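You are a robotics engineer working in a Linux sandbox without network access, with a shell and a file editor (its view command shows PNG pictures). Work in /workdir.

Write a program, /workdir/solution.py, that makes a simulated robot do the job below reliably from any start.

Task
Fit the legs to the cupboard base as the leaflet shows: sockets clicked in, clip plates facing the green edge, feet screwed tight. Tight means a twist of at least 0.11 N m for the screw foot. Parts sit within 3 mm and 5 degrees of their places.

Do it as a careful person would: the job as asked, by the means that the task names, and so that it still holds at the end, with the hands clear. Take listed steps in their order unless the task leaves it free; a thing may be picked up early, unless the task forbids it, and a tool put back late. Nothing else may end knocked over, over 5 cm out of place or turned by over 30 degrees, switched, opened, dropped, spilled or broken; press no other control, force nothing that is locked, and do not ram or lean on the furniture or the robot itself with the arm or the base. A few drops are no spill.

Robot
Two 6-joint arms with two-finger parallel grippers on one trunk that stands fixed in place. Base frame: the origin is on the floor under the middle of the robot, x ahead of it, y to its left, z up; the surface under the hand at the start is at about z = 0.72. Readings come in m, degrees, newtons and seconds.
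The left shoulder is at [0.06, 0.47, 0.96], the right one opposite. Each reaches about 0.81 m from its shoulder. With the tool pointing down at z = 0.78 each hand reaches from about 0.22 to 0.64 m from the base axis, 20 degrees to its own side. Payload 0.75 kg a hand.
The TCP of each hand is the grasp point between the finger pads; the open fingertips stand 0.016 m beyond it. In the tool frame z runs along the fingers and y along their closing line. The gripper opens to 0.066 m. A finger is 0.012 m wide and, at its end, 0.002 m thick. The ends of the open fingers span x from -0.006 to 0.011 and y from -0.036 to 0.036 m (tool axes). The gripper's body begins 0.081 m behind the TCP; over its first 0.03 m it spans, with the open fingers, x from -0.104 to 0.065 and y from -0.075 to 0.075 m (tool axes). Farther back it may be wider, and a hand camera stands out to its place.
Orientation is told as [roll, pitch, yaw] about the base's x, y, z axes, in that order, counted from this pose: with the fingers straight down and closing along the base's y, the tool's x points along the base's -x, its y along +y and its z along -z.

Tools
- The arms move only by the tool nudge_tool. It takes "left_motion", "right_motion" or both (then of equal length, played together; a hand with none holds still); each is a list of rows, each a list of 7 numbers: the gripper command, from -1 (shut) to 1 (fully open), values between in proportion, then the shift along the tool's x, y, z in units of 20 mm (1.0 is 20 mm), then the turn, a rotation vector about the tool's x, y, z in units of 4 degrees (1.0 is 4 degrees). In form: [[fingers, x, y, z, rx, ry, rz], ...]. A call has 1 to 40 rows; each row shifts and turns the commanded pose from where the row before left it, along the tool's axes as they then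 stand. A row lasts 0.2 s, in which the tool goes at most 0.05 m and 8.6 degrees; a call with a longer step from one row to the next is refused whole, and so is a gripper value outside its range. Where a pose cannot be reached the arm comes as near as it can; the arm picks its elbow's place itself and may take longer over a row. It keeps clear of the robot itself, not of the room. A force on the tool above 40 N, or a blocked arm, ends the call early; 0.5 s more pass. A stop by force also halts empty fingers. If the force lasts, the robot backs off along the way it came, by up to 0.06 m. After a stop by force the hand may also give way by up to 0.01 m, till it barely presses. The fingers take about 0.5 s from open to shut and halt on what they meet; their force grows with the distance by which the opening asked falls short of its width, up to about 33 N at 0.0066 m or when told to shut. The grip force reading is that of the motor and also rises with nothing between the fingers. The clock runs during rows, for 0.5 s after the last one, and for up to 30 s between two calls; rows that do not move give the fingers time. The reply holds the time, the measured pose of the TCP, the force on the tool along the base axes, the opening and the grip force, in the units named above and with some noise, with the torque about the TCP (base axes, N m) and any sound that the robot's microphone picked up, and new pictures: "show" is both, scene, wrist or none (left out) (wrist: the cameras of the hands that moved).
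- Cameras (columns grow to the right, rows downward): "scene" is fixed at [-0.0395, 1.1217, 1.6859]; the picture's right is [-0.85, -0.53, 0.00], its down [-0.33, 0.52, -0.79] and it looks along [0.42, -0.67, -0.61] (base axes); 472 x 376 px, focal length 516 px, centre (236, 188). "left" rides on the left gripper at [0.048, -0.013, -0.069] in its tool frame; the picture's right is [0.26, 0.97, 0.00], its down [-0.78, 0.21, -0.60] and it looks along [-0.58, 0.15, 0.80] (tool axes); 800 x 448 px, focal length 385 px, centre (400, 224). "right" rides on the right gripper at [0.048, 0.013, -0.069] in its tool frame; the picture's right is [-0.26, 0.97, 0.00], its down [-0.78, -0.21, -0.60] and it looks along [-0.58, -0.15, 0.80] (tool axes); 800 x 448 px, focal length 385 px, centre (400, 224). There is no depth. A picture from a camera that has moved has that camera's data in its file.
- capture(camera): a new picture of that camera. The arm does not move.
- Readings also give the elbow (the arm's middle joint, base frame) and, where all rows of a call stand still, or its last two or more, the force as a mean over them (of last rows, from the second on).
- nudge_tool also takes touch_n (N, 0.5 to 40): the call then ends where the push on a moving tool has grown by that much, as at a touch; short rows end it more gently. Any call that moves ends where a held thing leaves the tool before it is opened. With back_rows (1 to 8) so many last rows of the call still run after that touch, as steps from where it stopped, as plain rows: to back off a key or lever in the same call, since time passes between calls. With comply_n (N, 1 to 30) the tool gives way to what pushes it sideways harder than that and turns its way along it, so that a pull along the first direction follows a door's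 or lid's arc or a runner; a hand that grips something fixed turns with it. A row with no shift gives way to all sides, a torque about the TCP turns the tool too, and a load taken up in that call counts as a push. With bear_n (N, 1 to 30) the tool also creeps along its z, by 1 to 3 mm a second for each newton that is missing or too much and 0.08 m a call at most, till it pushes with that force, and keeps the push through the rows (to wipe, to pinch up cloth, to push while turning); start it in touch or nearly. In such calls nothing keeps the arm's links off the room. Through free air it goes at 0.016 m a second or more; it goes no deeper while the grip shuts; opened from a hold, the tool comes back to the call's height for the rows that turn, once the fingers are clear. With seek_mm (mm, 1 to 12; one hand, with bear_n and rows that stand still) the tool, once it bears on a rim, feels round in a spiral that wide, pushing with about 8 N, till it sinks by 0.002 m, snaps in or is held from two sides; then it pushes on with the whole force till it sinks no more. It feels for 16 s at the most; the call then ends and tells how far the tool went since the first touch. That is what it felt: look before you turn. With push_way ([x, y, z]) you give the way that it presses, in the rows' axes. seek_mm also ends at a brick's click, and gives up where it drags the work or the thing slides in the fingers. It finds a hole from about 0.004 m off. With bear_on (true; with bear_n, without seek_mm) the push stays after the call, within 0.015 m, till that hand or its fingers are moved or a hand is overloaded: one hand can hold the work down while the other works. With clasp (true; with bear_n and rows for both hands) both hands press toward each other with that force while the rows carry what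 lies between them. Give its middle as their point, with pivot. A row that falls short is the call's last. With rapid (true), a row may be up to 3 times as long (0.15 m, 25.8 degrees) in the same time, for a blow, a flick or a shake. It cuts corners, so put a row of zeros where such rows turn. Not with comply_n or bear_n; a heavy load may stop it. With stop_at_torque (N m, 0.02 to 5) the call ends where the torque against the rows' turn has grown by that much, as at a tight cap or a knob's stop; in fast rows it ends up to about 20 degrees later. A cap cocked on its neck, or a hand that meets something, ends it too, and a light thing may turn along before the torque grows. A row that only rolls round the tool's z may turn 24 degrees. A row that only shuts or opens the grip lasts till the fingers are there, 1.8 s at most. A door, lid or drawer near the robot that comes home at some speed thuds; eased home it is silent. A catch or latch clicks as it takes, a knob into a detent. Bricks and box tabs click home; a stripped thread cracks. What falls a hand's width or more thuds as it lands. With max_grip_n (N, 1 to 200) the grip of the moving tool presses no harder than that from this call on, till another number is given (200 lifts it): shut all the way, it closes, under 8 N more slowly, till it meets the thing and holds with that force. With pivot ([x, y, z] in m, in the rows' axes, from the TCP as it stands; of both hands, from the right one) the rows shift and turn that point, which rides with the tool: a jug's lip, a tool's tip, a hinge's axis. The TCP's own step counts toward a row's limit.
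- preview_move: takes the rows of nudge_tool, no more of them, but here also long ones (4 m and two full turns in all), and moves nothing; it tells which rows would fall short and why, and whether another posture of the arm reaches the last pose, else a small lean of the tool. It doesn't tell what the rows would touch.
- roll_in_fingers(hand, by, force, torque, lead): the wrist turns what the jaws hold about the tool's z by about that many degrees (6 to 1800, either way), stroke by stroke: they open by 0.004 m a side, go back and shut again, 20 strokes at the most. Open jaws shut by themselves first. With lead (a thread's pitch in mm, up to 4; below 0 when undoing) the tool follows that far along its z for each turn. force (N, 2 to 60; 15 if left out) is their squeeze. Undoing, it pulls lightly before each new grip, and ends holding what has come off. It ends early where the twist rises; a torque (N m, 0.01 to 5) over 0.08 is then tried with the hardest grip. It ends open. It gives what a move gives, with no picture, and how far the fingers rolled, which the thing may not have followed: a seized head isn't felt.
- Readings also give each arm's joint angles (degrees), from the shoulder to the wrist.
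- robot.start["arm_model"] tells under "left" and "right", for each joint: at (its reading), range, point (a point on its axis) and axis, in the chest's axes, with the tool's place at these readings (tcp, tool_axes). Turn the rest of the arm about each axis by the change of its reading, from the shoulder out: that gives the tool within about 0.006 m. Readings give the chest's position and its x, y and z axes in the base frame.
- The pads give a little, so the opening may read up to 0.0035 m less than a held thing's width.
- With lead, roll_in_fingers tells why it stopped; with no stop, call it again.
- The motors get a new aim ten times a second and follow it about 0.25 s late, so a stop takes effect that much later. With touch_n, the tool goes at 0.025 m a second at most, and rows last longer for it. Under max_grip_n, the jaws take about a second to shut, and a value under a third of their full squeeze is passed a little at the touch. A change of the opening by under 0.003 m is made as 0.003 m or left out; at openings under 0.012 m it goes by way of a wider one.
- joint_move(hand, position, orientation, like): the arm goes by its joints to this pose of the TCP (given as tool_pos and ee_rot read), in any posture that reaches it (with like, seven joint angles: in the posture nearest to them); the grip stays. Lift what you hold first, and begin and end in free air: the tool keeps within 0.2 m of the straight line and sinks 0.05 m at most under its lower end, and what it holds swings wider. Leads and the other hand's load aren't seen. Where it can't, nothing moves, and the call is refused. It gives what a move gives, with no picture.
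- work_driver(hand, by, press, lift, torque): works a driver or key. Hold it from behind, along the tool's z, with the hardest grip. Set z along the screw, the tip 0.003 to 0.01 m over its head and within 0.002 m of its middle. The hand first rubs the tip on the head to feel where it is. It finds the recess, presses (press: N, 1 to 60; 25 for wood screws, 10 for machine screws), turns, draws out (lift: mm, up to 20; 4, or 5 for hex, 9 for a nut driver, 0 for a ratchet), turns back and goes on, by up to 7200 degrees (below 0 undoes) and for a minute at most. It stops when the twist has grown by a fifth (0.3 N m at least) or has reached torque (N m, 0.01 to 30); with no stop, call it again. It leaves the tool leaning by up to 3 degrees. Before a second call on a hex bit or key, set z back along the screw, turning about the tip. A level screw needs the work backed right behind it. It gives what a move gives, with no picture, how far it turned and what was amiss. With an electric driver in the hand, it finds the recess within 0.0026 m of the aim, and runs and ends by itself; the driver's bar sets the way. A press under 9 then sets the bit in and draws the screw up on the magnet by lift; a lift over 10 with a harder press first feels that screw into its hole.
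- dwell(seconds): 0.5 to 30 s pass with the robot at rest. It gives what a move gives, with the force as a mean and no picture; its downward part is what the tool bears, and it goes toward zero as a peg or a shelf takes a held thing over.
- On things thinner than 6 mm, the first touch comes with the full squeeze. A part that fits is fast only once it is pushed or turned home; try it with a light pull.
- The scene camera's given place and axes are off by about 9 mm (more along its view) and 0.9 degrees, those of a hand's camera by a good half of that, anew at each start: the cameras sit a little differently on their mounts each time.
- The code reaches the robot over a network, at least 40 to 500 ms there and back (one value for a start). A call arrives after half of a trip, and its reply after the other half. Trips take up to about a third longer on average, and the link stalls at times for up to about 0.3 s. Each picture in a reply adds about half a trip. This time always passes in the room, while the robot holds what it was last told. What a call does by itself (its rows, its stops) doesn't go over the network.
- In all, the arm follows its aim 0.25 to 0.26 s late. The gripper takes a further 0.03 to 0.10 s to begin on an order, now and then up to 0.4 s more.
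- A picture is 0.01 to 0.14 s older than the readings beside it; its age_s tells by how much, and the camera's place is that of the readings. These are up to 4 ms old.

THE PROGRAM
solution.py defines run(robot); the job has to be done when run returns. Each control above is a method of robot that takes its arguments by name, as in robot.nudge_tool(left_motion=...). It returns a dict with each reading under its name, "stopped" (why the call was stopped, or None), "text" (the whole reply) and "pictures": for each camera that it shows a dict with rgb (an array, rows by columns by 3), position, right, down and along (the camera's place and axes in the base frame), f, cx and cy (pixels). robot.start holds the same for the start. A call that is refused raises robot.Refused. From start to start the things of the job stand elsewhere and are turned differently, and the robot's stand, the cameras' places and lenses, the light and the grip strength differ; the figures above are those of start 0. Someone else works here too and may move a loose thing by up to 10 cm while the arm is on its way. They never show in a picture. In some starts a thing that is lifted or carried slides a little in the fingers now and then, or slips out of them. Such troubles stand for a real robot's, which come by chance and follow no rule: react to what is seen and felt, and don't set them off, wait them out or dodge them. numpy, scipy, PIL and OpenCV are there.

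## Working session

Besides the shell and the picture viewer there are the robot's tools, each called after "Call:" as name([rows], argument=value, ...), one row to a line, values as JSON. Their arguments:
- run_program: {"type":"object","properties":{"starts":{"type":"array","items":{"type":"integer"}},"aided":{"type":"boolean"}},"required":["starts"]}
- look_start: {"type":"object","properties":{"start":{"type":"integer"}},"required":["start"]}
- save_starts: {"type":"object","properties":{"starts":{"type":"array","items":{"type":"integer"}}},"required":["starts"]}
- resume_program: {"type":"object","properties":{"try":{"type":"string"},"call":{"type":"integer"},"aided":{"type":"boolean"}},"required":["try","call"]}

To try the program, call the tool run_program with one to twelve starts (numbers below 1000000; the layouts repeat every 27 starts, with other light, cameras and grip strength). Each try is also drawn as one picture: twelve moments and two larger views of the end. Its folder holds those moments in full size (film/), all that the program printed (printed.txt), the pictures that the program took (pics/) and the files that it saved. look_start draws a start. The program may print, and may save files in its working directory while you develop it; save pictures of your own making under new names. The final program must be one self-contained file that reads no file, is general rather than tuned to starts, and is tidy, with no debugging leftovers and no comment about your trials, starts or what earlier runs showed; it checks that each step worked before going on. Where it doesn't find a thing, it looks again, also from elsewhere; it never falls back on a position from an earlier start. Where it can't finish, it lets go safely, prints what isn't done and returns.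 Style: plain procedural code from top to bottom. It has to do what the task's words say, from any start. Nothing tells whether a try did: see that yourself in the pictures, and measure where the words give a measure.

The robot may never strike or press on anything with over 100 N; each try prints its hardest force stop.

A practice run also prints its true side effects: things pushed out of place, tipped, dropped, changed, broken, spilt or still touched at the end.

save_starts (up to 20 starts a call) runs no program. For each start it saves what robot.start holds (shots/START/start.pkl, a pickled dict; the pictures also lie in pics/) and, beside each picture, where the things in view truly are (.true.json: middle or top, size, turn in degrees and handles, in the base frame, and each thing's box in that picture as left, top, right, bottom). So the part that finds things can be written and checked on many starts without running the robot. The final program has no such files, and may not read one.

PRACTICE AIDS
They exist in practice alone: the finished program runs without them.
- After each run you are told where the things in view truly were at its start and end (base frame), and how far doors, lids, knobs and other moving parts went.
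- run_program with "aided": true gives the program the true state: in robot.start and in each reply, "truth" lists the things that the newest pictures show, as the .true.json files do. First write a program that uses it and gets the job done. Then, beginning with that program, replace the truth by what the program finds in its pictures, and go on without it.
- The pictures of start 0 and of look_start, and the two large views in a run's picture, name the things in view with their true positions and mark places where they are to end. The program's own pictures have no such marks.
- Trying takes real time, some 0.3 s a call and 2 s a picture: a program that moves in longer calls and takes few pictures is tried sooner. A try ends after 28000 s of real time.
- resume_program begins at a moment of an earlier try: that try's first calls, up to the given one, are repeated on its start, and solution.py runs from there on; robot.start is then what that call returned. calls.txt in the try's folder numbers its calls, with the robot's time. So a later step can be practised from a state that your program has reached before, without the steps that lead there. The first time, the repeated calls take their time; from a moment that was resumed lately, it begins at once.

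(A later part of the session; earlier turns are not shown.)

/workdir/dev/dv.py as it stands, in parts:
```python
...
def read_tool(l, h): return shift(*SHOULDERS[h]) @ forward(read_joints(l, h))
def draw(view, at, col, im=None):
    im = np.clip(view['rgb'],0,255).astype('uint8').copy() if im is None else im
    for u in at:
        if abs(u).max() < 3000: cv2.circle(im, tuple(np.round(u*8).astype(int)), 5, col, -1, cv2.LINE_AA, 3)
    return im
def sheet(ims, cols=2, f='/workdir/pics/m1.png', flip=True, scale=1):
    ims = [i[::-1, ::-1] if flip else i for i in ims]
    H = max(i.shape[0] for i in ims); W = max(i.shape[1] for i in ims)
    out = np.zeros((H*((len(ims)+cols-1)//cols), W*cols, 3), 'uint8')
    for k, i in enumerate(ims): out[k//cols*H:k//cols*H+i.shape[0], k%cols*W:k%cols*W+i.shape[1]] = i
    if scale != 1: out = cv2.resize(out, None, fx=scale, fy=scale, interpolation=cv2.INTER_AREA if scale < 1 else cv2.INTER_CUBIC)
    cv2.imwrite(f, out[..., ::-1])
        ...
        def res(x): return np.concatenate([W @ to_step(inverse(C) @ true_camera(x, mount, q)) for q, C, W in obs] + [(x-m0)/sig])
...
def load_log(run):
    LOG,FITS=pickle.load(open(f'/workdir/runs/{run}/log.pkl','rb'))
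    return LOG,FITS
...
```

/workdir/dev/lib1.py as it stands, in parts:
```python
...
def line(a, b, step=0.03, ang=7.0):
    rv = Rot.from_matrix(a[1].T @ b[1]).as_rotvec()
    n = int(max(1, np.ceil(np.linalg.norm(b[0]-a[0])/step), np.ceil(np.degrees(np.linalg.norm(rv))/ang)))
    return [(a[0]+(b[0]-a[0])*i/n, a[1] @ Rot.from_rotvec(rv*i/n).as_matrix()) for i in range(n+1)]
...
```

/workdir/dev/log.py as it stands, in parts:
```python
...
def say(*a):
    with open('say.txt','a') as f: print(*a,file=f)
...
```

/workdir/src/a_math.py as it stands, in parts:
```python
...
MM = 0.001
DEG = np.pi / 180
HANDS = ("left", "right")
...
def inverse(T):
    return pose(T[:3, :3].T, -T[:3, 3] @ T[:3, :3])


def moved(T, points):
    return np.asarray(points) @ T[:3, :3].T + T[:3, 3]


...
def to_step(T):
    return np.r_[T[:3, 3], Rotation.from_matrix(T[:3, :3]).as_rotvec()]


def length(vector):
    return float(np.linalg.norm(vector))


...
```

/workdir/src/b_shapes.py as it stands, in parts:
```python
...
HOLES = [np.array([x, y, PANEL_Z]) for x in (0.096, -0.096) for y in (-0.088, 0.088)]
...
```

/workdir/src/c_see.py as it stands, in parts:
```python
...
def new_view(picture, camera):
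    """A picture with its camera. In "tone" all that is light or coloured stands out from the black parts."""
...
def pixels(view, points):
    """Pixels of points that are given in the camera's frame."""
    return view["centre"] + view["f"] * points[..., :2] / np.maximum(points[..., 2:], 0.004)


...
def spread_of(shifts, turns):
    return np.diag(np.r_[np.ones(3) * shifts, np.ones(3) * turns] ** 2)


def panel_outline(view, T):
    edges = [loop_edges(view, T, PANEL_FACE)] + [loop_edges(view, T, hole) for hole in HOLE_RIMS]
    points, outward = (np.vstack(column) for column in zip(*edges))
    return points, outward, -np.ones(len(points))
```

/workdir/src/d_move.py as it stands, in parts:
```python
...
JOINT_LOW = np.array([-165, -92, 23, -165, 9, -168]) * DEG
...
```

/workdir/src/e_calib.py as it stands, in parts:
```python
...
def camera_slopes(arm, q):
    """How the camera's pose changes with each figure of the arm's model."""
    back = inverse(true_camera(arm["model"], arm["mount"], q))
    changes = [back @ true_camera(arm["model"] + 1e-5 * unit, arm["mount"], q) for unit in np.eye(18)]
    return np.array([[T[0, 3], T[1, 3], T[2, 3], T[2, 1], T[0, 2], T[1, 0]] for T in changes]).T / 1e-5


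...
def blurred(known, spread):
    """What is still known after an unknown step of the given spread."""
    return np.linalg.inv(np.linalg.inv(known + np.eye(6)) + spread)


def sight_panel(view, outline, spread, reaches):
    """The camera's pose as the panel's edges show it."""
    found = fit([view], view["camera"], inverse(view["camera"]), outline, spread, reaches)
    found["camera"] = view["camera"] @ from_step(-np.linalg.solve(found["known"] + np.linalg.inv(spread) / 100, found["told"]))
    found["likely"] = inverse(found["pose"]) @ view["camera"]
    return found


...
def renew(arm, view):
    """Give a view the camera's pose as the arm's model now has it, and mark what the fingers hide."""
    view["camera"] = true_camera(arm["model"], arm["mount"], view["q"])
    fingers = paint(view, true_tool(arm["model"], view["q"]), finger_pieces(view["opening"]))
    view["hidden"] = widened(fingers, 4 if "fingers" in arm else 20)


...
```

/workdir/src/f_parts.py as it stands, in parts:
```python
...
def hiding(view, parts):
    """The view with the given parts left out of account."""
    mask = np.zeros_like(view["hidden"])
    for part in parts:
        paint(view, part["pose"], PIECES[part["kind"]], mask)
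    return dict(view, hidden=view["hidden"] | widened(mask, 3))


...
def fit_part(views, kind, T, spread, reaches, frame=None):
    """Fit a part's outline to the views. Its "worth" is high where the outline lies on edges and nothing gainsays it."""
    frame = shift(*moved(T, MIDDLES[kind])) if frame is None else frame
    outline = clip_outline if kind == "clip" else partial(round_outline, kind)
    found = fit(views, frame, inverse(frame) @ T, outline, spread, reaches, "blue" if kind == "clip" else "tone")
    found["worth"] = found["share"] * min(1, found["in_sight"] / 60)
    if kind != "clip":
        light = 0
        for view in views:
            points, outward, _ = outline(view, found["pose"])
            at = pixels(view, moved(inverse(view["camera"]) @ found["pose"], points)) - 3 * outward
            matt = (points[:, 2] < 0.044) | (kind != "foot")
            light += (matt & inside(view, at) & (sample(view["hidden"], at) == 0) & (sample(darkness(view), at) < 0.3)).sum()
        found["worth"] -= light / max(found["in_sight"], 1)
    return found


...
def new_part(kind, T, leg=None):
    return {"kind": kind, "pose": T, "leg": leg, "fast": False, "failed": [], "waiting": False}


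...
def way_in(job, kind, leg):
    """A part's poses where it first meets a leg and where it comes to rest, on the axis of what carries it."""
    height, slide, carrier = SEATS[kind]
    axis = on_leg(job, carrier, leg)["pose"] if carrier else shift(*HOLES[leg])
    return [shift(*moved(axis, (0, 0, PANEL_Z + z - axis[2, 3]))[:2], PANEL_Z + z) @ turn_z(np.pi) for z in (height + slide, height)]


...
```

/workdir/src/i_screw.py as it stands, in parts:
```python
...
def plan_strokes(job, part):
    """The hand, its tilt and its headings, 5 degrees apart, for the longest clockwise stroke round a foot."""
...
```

View /workdir/pics/m1.png

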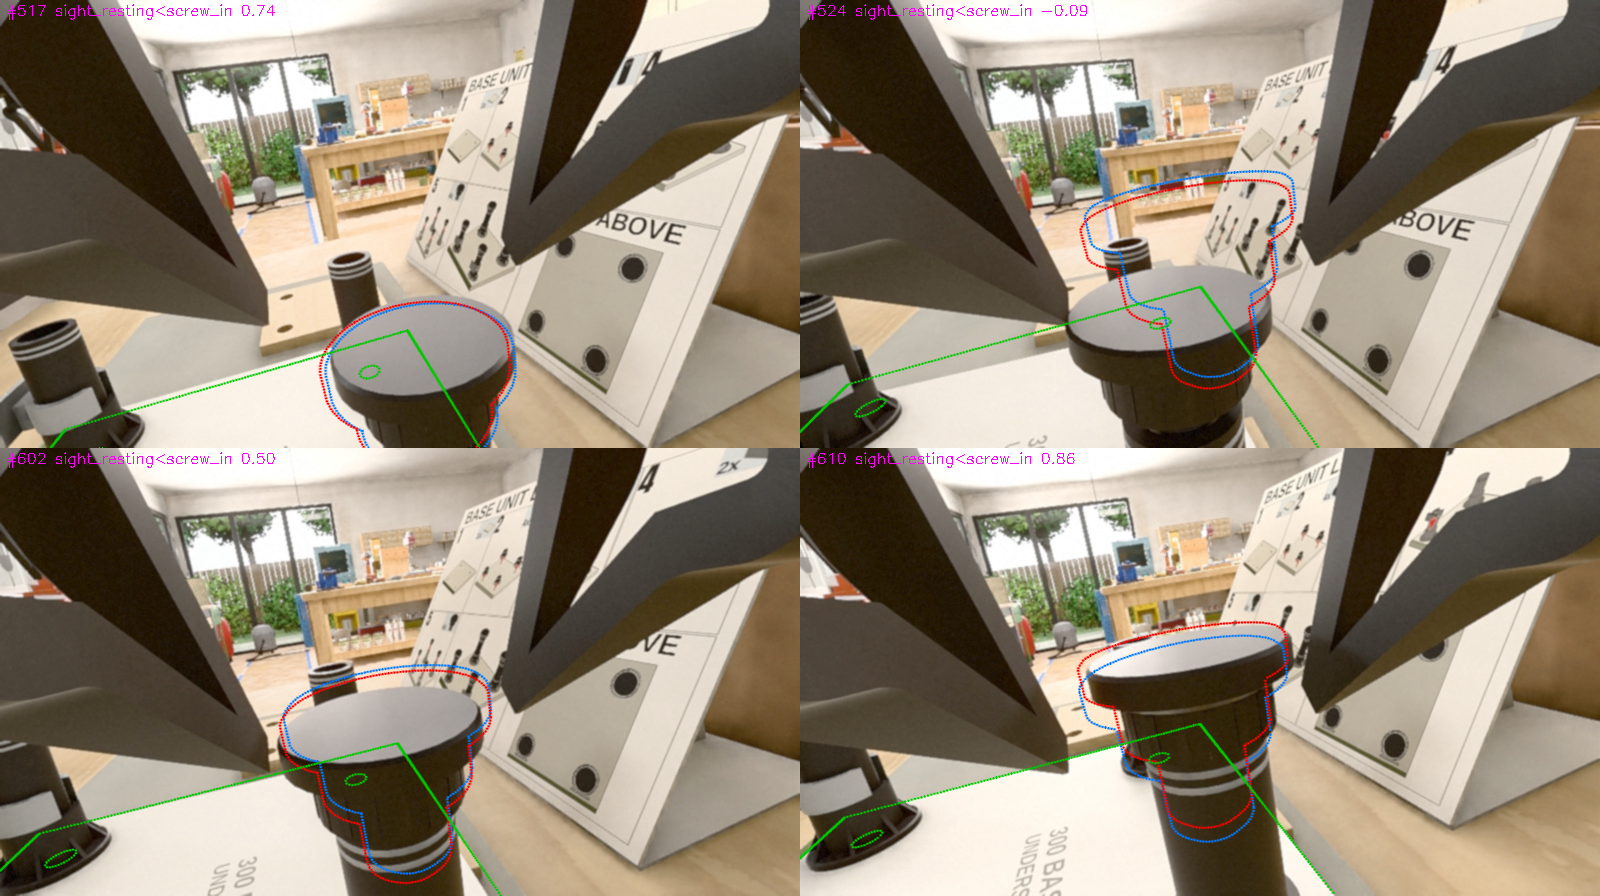

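```bash
cd /workdir/dev; cat > t54.py <<'E'
from dv import *
import re
for run in sys.argv[1:]:
    LOG,FITS=load_log(run); txt=open(f'/workdir/runs/{run}/say.txt').read()
    for leg in range(4):
        fs=[f for f in FITS if f['kind']=='foot' and f['leg']==leg]
        if not fs: continue
        rel=[]
        for f in fs:
            ts={t[0]:t for t in f['truth'] if length(t[1][:2]-HOLES[leg][:2])<.03}
            if 'foot' in ts and 'tube' in ts and ts['foot'][1][2]<.86: rel.append((ts['foot'][2]-ts['tube'][2],ts['foot'][2],ts['foot'][1][2],f['call']))
        r=np.array(rel); d=(-np.diff(r[:,0])+20)%360-20; df=(-np.diff(r[:,1])+20)%360-20
        c0,c1=int(r[0,3]),int(r[-1,3]); st=[l for l in LOG[c0:c1] if l['tag'].startswith('stroke') and l[l['hand']+'_grip_width']<.06][-3:]
        print(run,leg,'rel total',d.sum(),'foot total',df.sum(),'z',r[0,2],r[-1,2].round(3),'last',d[-4:].astype(int),'Fz',[round(l[l['hand']+'_wrist_force'][2]) for l in st],'q',(st[-1]['q']/DEG).round().astype(int)[1:3])
E
python t54.py 019_start{0,2,3,4,18}; cat t47.py
```

```text
019_start0 0 rel total 1078.0 foot total 1340.0 z 0.855 0.845 last [40  1  6  0] Fz [18, 18, 18] q [66 28]
019_start0 1 rel total 1080.0 foot total 1430.0 z 0.855 0.845 last [129  80  -1   1] Fz [26, 27, 26] q [62 31]
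019_start0 2 rel total 1074.0 foot total 1436.0 z 0.854 0.845 last [176 176  80   1] Fz [19, 23, 22] q [60 29]
019_start0 3 rel total 1075.0 foot total 1438.0 z 0.855 0.845 last [174 173  50  -1] Fz [10, 16, 20] q [28 86]
019_start2 0 rel total 1075.0 foot total 1329.0 z 0.855 0.845 last [89 36  0  1] Fz [31, 30, 29] q [64 31]
019_start2 1 rel total 1080.0 foot total 1378.0 z 0.854 0.845 last [100  29  -1   1] Fz [21, 22, 23] q [67 25]
019_start2 2 rel total 1079.0 foot total 1442.0 z 0.854 0.845 last [174 174  45  10] Fz [13, 15, 19] q [45 57]
019_start2 3 rel total 1080.0 foot total 1437.0 z 0.854 0.845 last [175 175  41   0] Fz [17, 19, 19] q [42 63]
019_start3 0 rel total 748.0 foot total 766.0 z 0.854 0.848 last [108 108 108 109] Fz [26, 31, 27] q [63 33]
019_start3 1 rel total 1076.0 foot total 1819.0 z 0.855 0.845 last [0 1 0 0] Fz [23, 24, 24] q [66 29]
019_start3 2 rel total 1074.0 foot total 1442.0 z 0.855 0.845 last [173 173  47   0] Fz [20, 20, 17] q [35 74]
019_start3 3 rel total 1080.0 foot total 2800.0 z 0.854 0.845 last [0 0 0 0] Fz [14, 11, 14] q [52 43]
019_start4 0 rel total 1080.0 foot total 1563.0 z 0.855 0.845 last [66  0  1  0] Fz [30, 27, 27] q [65 28]
019_start4 1 rel total 1072.0 foot total 1364.0 z 0.855 0.845 last [2 0 0 0] Fz [23, 22, 23] q [66 31]
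019_start4 2 rel total 1073.0 foot total 1438.0 z 0.855 0.845 last [174 173  48   0] Fz [18, 20, 20] q [32 80]
019_start4 3 rel total 1081.0 foot total 1358.0 z 0.854 0.845 last [145 148  73   4] Fz [25, 26, 24] q [61 28]
019_start18 0 rel total 1080.0 foot total 1379.0 z 0.855 0.845 last [2 5 1 0] Fz [27, 28, 26] q [65 34]
019_start18 1 rel total 1075.0 foot total 1173.0 z 0.854 0.845 last [124 128 131  80] Fz [26, 28, 29] q [63 29]
019_start18 2 rel total 1077.0 foot total 1358.0 z 0.854 0.845 last [164 165 106   1] Fz [23, 23, 24] q [60 27]
019_start18 3 rel total 1074.0 foot total 1440.0 z 0.855 0.845 last [176 175  33   0] Fz [17, 17, 16] q [29 85]
from dv import *
job=pickle.load(open('/workdir/runs/014_start2/state262.pkl','rb'))
for yb in (.11,.01,-.04,-.09):
    for h in HANDS: job[h]['model']=np.r_[np.zeros(6),SHOULDERS[h]-(.54,yb,0),np.zeros(9)]
    job['parts']=[p for p in job['parts'] if p['leg'] is not None and p['kind']!='foot']; job.pop('bare',None)
    for leg in range(4):
        part=new_part('foot',way_in(job,'foot',leg)[1],leg); job['parts'].append(part); t0=time.time()
        h,t,hs=plan_strokes(job,part); print(yb,leg,h,round(t/DEG),5*len(hs)-5,'%.1fs'%(time.time()-t0),[(joints_for(job[h]['model'],stroke_tool(np.r_[HOLES[leg][:2],.865],a,t))/DEG).round().astype(int).tolist() for a in (hs[0],hs[len(hs)//2],hs[-1])])
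    for leg in (2,3):
        part=on_leg(job,'clip',leg); maps=terrain(job,part); o=options(job,maps,'clip',part['pose']); k=min(o,key=lambda k:o[k][0]); print('  clip',leg,len(o),k,round(o[k][0],1),(o[k][1][:3,2]).round(2))
```

```bash
cd /workdir/dev; cat > t55.py <<'E'
from dv import *
for run,n in (('019_start0',442),('019_start2',420),('019_start3',390),('019_start4',640),('019_start18',486)):
    job=pickle.load(open(f'/workdir/runs/{run}/state{n}.pkl','rb'))
    job['parts']=[p for p in job['parts'] if p['leg'] is not None and p['kind']!='foot']
    for leg in range(4):
        part=new_part('foot',way_in(job,'foot',leg)[1],leg); job['parts'].append(part); out=[]
        for lim in (23,27,30,33):
            JOINT_LOW[2]=lim*DEG
            h,t,hs=plan_strokes(job,part); out.append(f'{h[0]} t{t/DEG:.0f} s{5*len(hs)-5}')
        if leg<2: print(run,leg,out)
E
python t55.py
```

```text
019_start0 0 ['l t50 s60', 'l t55 s60', 'l t55 s60', 'l t55 s60']
019_start0 1 ['l t40 s130', 'l t40 s130', 'l t45 s130', 'l t45 s130']
019_start2 0 ['r t50 s90', 'r t50 s90', 'r t50 s90', 'r t50 s80']
019_start2 1 ['l t50 s100', 'l t45 s90', 'l t50 s90', 'l t50 s90']
019_start3 0 ['r t45 s110', 'r t45 s110', 'r t45 s110', 'r t40 s100']
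019_start3 1 ['l t50 s70', 'l t50 s70', 'l t55 s70', 'l t55 s70']
019_start4 0 ['r t40 s120', 'r t45 s120', 'r t45 s120', 'r t50 s120']
019_start4 1 ['l t55 s50', 'l t55 s50', 'l t60 s50', 'l t60 s50']
019_start18 0 ['l t55 s60', 'l t55 s60', 'l t55 s60', 'l t55 s60']
019_start18 1 ['l t40 s130', 'l t45 s130', 'l t50 s130', 'l t50 s130']
```

```bash
cd /workdir; grep -B2 "look_again<find_again foot leg . FAILED" runs/019_start3/say.txt | cut -c1-120; ls runs/019_start3/pics | head -8; ls runs/019_start3/pics | wc -l; ls runs/019_start3; du -sh runs; df -h . | tail -1; sed -n 586,592p runs/019_start3/calls.txt | cut -c1-150
```

```text
#587 travel<look<look_again l t1219 n16 [ 25.6 191.7 939. ] q [-29  47  39 -10  83  39] F [ 5 -3 -2] w65.9  
#588 travel<look<look_again l t1222 n11 [-34.5  77.1 922.5] q [-47  52  34  13  82 -41] F [-9 10 -2] w65.9  
  see sight_resting<look_again<find_again foot leg 1 FAILED worth 0.37 51/116 moved [-1.4 -0.7  0.2  0.5 -0.9 -0.6] lean
--
#878 travel<look<look_again l t2039 n20 [-144.   194.1  944.4] q [-40  18  88  -8  69  40] F [ 6 -7  0] w65.9  ['stops s
#879 travel<look<look_again l t2042 n11 [-211.7   99.2  942.5] q [-58  23  79   7  72 -42] F [-4  6 -1] w65.9  ['stops s
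  see sight_resting<look_again<find_again foot leg 3 FAILED worth 0.38 49/106 moved [ 0.6 -0.4 -0.6  0.3  0.3  0.5] lean
000_left.json
000_left.png
000_right.json
000_right.png
000_scene.json
000_scene.png
002_right.json
002_right.png
434
calls.txt
film
film.png
log.pkl
pics
printed.txt
say.txt
solution.py
state122.pkl
state149.pkl
state176.pkl
state197.pkl
state220.pkl
state237.pkl
state257.pkl
state302.pkl
state33.pkl
state390.pkl
state654.pkl
state72.pkl
state734.pkl
state910.pkl
state924.pkl
state97.pkl
2.7G	runs
/dev/vda        252G  4.3G   77G   6% /
586 1214.8 s nudge_tool
587 1218.9 s nudge_tool
588 1222.0 s nudge_tool
589 1225.4 s nudge_tool
590 1228.0 s nudge_tool
591 1230.3 s nudge_tool
592 1235.4 s nudge_tool
```

```bash
cd /workdir/runs/019_start3/pics; python - <<'E'
import cv2,numpy as np
ims=[cv2.imread(f'{n}_left.png')[::-1,::-1][124:324,280:520] for n in (587,588,878,879)]
cv2.imwrite('/workdir/pics/m1.png',cv2.resize(np.hstack(ims),None,fx=1.6,fy=1.6,interpolation=cv2.INTER_CUBIC))
E
```

```text
[ WARN:0@0.007] global loadsave.cpp:275 findDecoder imread_('587_left.png'): can't open/read file: check file path/integrity
Traceback (most recent call last):
  File "<stdin>", line 2, in <module>
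TypeError: 'NoneType' object is not subscriptable
```

View /workdir/pics/m1.png

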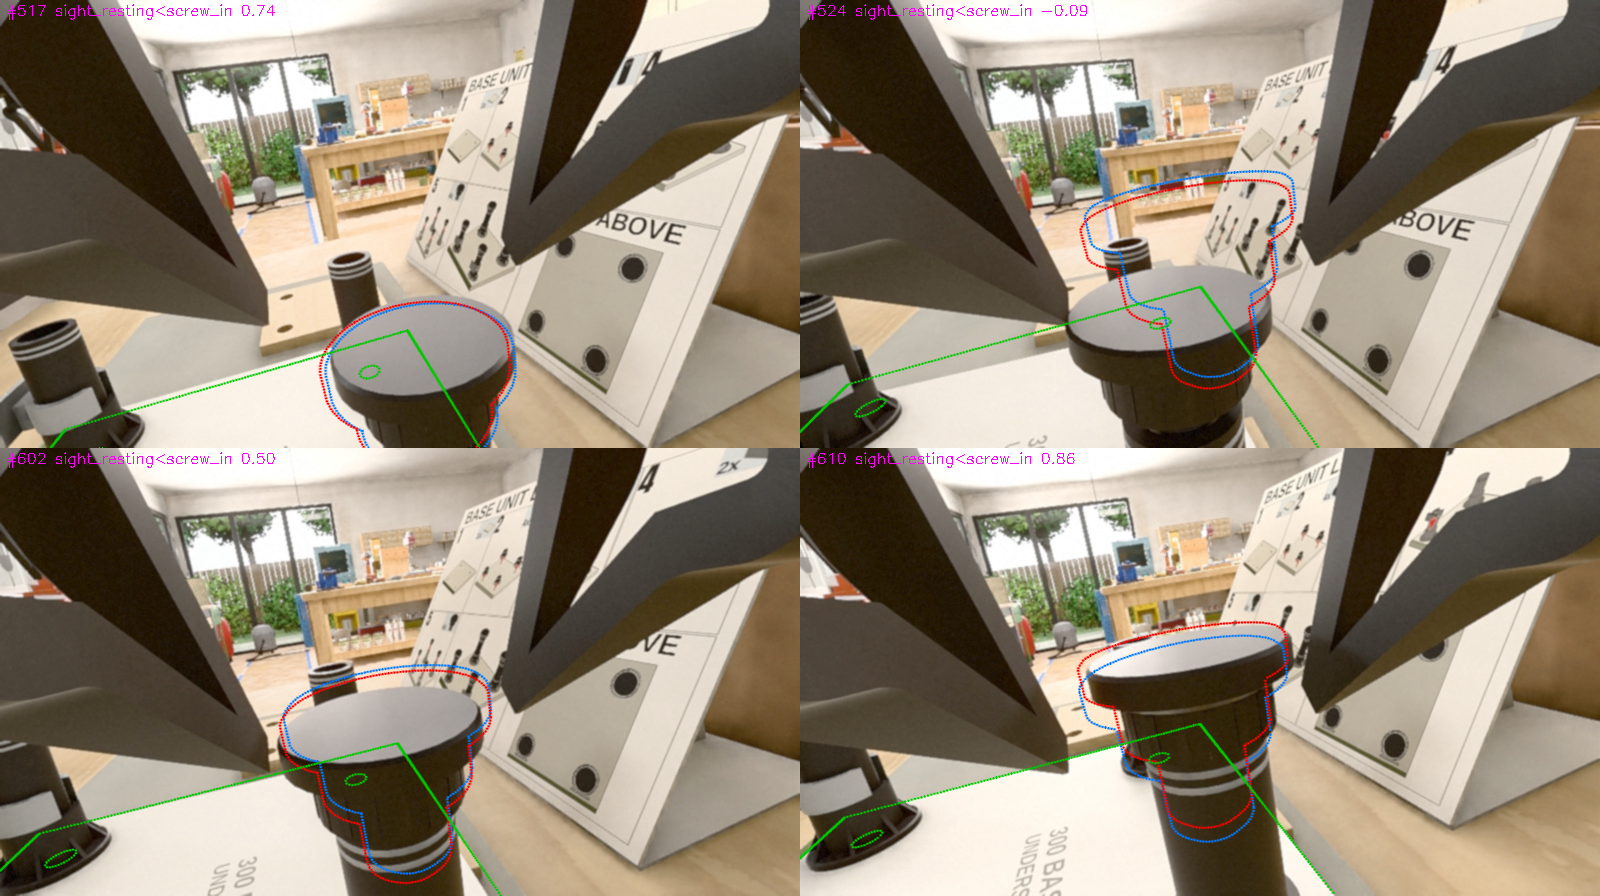

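```bash
cd /workdir/runs/019_start3/pics; ls *.png | tr '\n' ' ' | cut -c1-300; ls *.png | tail -60 | tr '\n' ' '; cat 002_right.json
```

```text
000_left.png 000_right.png 000_scene.png 002_right.png 004_right.png 005_right.png 006_right.png 008_right.png 009_right.png 011_right.png 012_right.png 015_left.png 016_left.png 018_left.png 019_left.png 021_left.png 022_left.png 024_left.png 025_left.png 026_left.png 028_left.png 029_left.png 031_
752_right.png 759_right.png 767_right.png 774_right.png 781_right.png 787_right.png 793_right.png 796_right.png 797_right.png 798_right.png 799_right.png 811_right.png 821_right.png 823_left.png 830_left.png 836_left.png 843_left.png 849_left.png 855_left.png 861_left.png 868_left.png 876_left.png 877_left.png 878_left.png 879_left.png 887_left.png 895_left.png 896_left.png 897_left.png 898_left.png 908_left.png 915_left.png 923_left.png 924_left.png 925_left.png 926_left.png 935_left.png 942_left.png 946_left.png 947_left.png 948_left.png 949_left.png 950_left.png 951_left.png 953_right.png 954_right.png 955_right.png 957_left.png 964_left.png 971_left.png 974_left.png 975_left.png 976_left.png 979_right.png 980_right.png 981_right.png 990_right.png 993_left.png 994_left.png 995_left.png {"position": [0.2479, -0.1699, 1.055], "right": [-0.5422, 0.8396, 0.0338], "down": [0.6082, 0.3643, 0.7053], "along": [0.5798, 0.403, -0.708], "f": 384.7, "cx": 400.0, "cy": 224.0, "age_s": 0.115}
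```

```bash
cd /workdir/dev; cat >> dv.py <<'E'
def pic_file(run,LOG,call):
    l=LOG[call-1]; h=l['hand']; p=(read_tool(l,h)@l['mount'])[:3,3]
    fs=glob.glob(f'/workdir/runs/{run}/pics/*_{h}.json')
    return min(fs,key=lambda f:length(np.array(json.load(open(f))['position'])-p))[:-4]+'png'
E
python - <<'E'
from dv import *
LOG,_=load_log('019_start3')
fs=[pic_file('019_start3',LOG,n) for n in (587,588,878,879)]; print(fs)
ims=[cv2.imread(f)[::-1,::-1][124:324,280:520] for f in fs]
cv2.imwrite('/workdir/pics/m1.png',cv2.resize(np.hstack(ims),None,fx=1.6,fy=1.6,interpolation=cv2.INTER_CUBIC))
E
```

```text
['/workdir/runs/019_start3/pics/646_left.png', '/workdir/runs/019_start3/pics/647_left.png', '/workdir/runs/019_start3/pics/947_left.png', '/workdir/runs/019_start3/pics/948_left.png']
```

View /workdir/pics/m1.png

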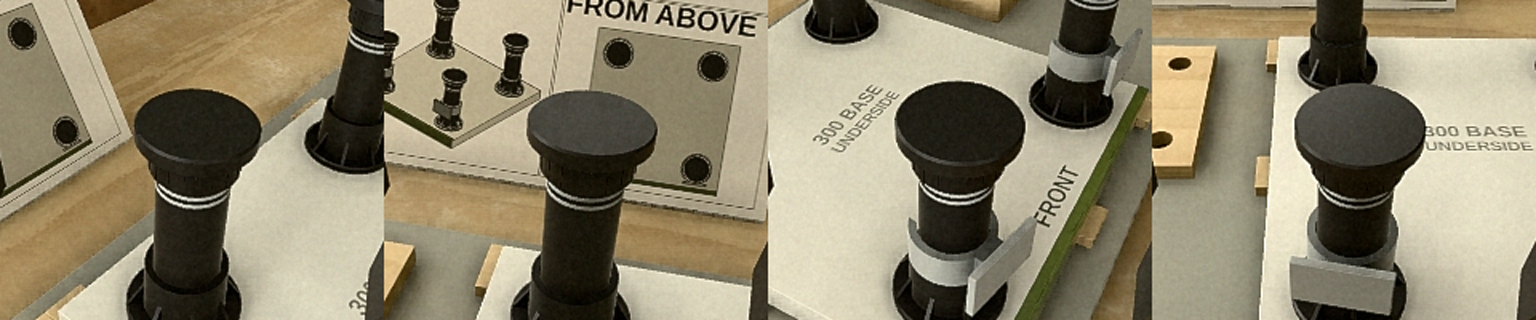

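```bash
cd /workdir/dev; cat > t56.py <<'E'
from dv import *
run=sys.argv[1]; LOG,_=load_log(run); job=pickle.load(open(f'/workdir/runs/{run}/state{sys.argv[2]}.pkl','rb')); ims=[]
for n in map(int,sys.argv[3:]):
    l=LOG[n-1]; h=l['hand']; f=pic_file(run,LOG,n); pic=json.load(open(f[:-3]+'json')); pic['rgb']=cv2.imread(f)[...,::-1]
    arm=dict(job[h],model=l['model']); nxt=next(x for x in LOG[n:] if x['hand']==h and 'model' in x)
    for name,m in (('before',l['model']),('after',nxt['model'])):
        arm['model']=m; v=new_view(pic,None); v.update(q=l['q'],opening=l[h+'_grip_width'],hand=h); renew(arm,v)
        s=sight_panel(hiding(v,job['parts']),panel_outline,spread_of(.004,.01),(16,8,4,2,2))
        print(n,name,pic['age_s'],s['on_edge'],s['in_sight'],to_step(inverse(v['camera'])@s['likely'])/np.repeat([MM,DEG],3),'foot shift',(moved(s['pose'],(0,0,.86))-(0,0,.86))*1e3)
    im=np.ascontiguousarray(v['rgb']); draw(v,pixels(v,moved(inverse(v['camera']),panel_outline(v,np.eye(4))[0])),(255,0,0),im); ims.append(im)
sheet(ims)
E
python t56.py 019_start3 910 587 588 878 879
```

```text
587 before 0.136 109 145 [-3.964  1.75   4.671 -0.008 -0.15  -0.078] foot shift [0.77  6.52  0.913]
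587 after 0.136 108 144 [-0.106  0.913  0.187  0.162  0.041 -0.033] foot shift [-0.312  0.263 -0.03 ]
588 before 0.139 217 231 [ 4.273  3.182  0.403 -0.125  0.292  0.169] foot shift [-1.791 -5.721 -1.744]
588 after 0.139 217 217 [ 0.538 -0.061  0.042  0.009 -0.089 -0.027] foot shift [ 0.141 -0.253  0.012]
878 before 0.12 189 240 [-6.463  6.156  7.195  0.624  0.431  0.327] foot shift [0.595 9.01  3.058]
878 after 0.12 185 241 [-1.631  0.719  6.191  0.556  0.286  0.154] foot shift [-1.067  3.335  6.296]
879 before 0.123 227 229 [ 4.463  1.332 -0.314 -0.19   0.33   0.159] foot shift [-1.666 -6.049 -1.317]
879 after 0.123 231 231 [ 0.64  -0.238 -0.171 -0.029 -0.095 -0.039] foot shift [ 0.265 -0.191 -0.229]
```

```bash
cd /workdir/dev; cat > t57.py <<'E'
from dv import *
import os,re
def pics_by_call(run,LOG):
    fs=[(int(os.path.basename(f)[:3]) if os.path.basename(f)[3]=='_' else int(os.path.basename(f)[:4]),f) for f in glob.glob(f'/workdir/runs/{run}/pics/*.json') if 'scene' not in f]
    out={}; i=0
    for n,f in sorted(fs):
        if n==0: continue
        pic=json.load(open(f)); h='left' if 'left' in f else 'right'
        for k in range(i,min(len(LOG),i+120)):
            l=LOG[k]
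            if l['hand']==h and 'mount' in l and length((read_tool(l,h)@l['mount'])[:3,3]-pic['position'])<.0005 and l['tag'].startswith(('travel','draw','stroke','carry')): out[k+1]=f; i=k+1; break
    return out
def series(run):
    LOG,_=load_log(run); states=sorted(int(re.findall(r'state(\d+)',f)[0]) for f in glob.glob(f'/workdir/runs/{run}/state*.pkl'))
    S={n:pickle.load(open(f'/workdir/runs/{run}/state{n}.pkl','rb')) for n in states}; j0=S[states[0]]; res=[]
    for n,f in pics_by_call(run,LOG).items():
        l=LOG[n-1]; h=l['hand']; pic=json.load(open(f)); pic['rgb']=cv2.imread(f[:-4]+'png')[...,::-1]
        job=S[min([s for s in states if s>=n] or states[-1:])]
        arm=dict(j0[h],model=j0[h]['lasting']); v=new_view(pic,None); v.update(q=l['q'],opening=l[h+'_grip_width'],hand=h); renew(arm,v)
        s=sight_panel(hiding(v,job['parts']),panel_outline,spread_of(.004,.006),(16,8,4,2,2))
        if s['on_edge']>90 and s['share']>.7:
            prev=[x for x in LOG[:n-1] if x['hand']==h]; p=prev[-1]['q'] if prev else l['q']
            sl=camera_slopes(arm,l['q'])[:,:6]; W=blurred(s['known'],spread_of(.3*MM,.04*DEG)); miss=to_step(inverse(v['camera'])@s['camera'])
            x=np.linalg.solve(sl.T@W@sl+np.eye(6)/(.3*DEG)**2,sl.T@W@miss)
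            res.append((n,h,l['tag'],x/DEG,(l['q']-p)/DEG,l['q']/DEG,pic['age_s']))
    return res
if __name__=='__main__':
    for run in sys.argv[1:]: pickle.dump(series(run),open(f'cache/ser_{run}.pkl','wb'))
E
(python t57.py 019_start3 019_start0 019_start2 & python t57.py 019_start4 019_start18 019_start5; wait)
cat > t58.py <<'E'
from dv import *
ims=[]
for run in sys.argv[1:]:
  R=pickle.load(open(f'cache/ser_{run}.pkl','rb'))
  for h in HANDS:
    im=np.full((150,700,3),255,'uint8'); cv2.line(im,(0,75),(700,75),(0,0,0)); cv2.putText(im,run+h,(5,12),0,.4,(0,0,0))
    for n,hh,tag,x,d,q,age in R:
        if hh==h: cv2.circle(im,(int(n*.66),int(75-x[0]*80)),3 if abs(d[0])>3 else 2,(255,0,0) if d[0]>0 else (0,0,255),-1 if tag.startswith('travel') else 1)
    ims.append(im)
sheet(ims,2,flip=False)
E
python t58.py 019_start{3,0,2,4,18,5}
```

```text
(no output)
```

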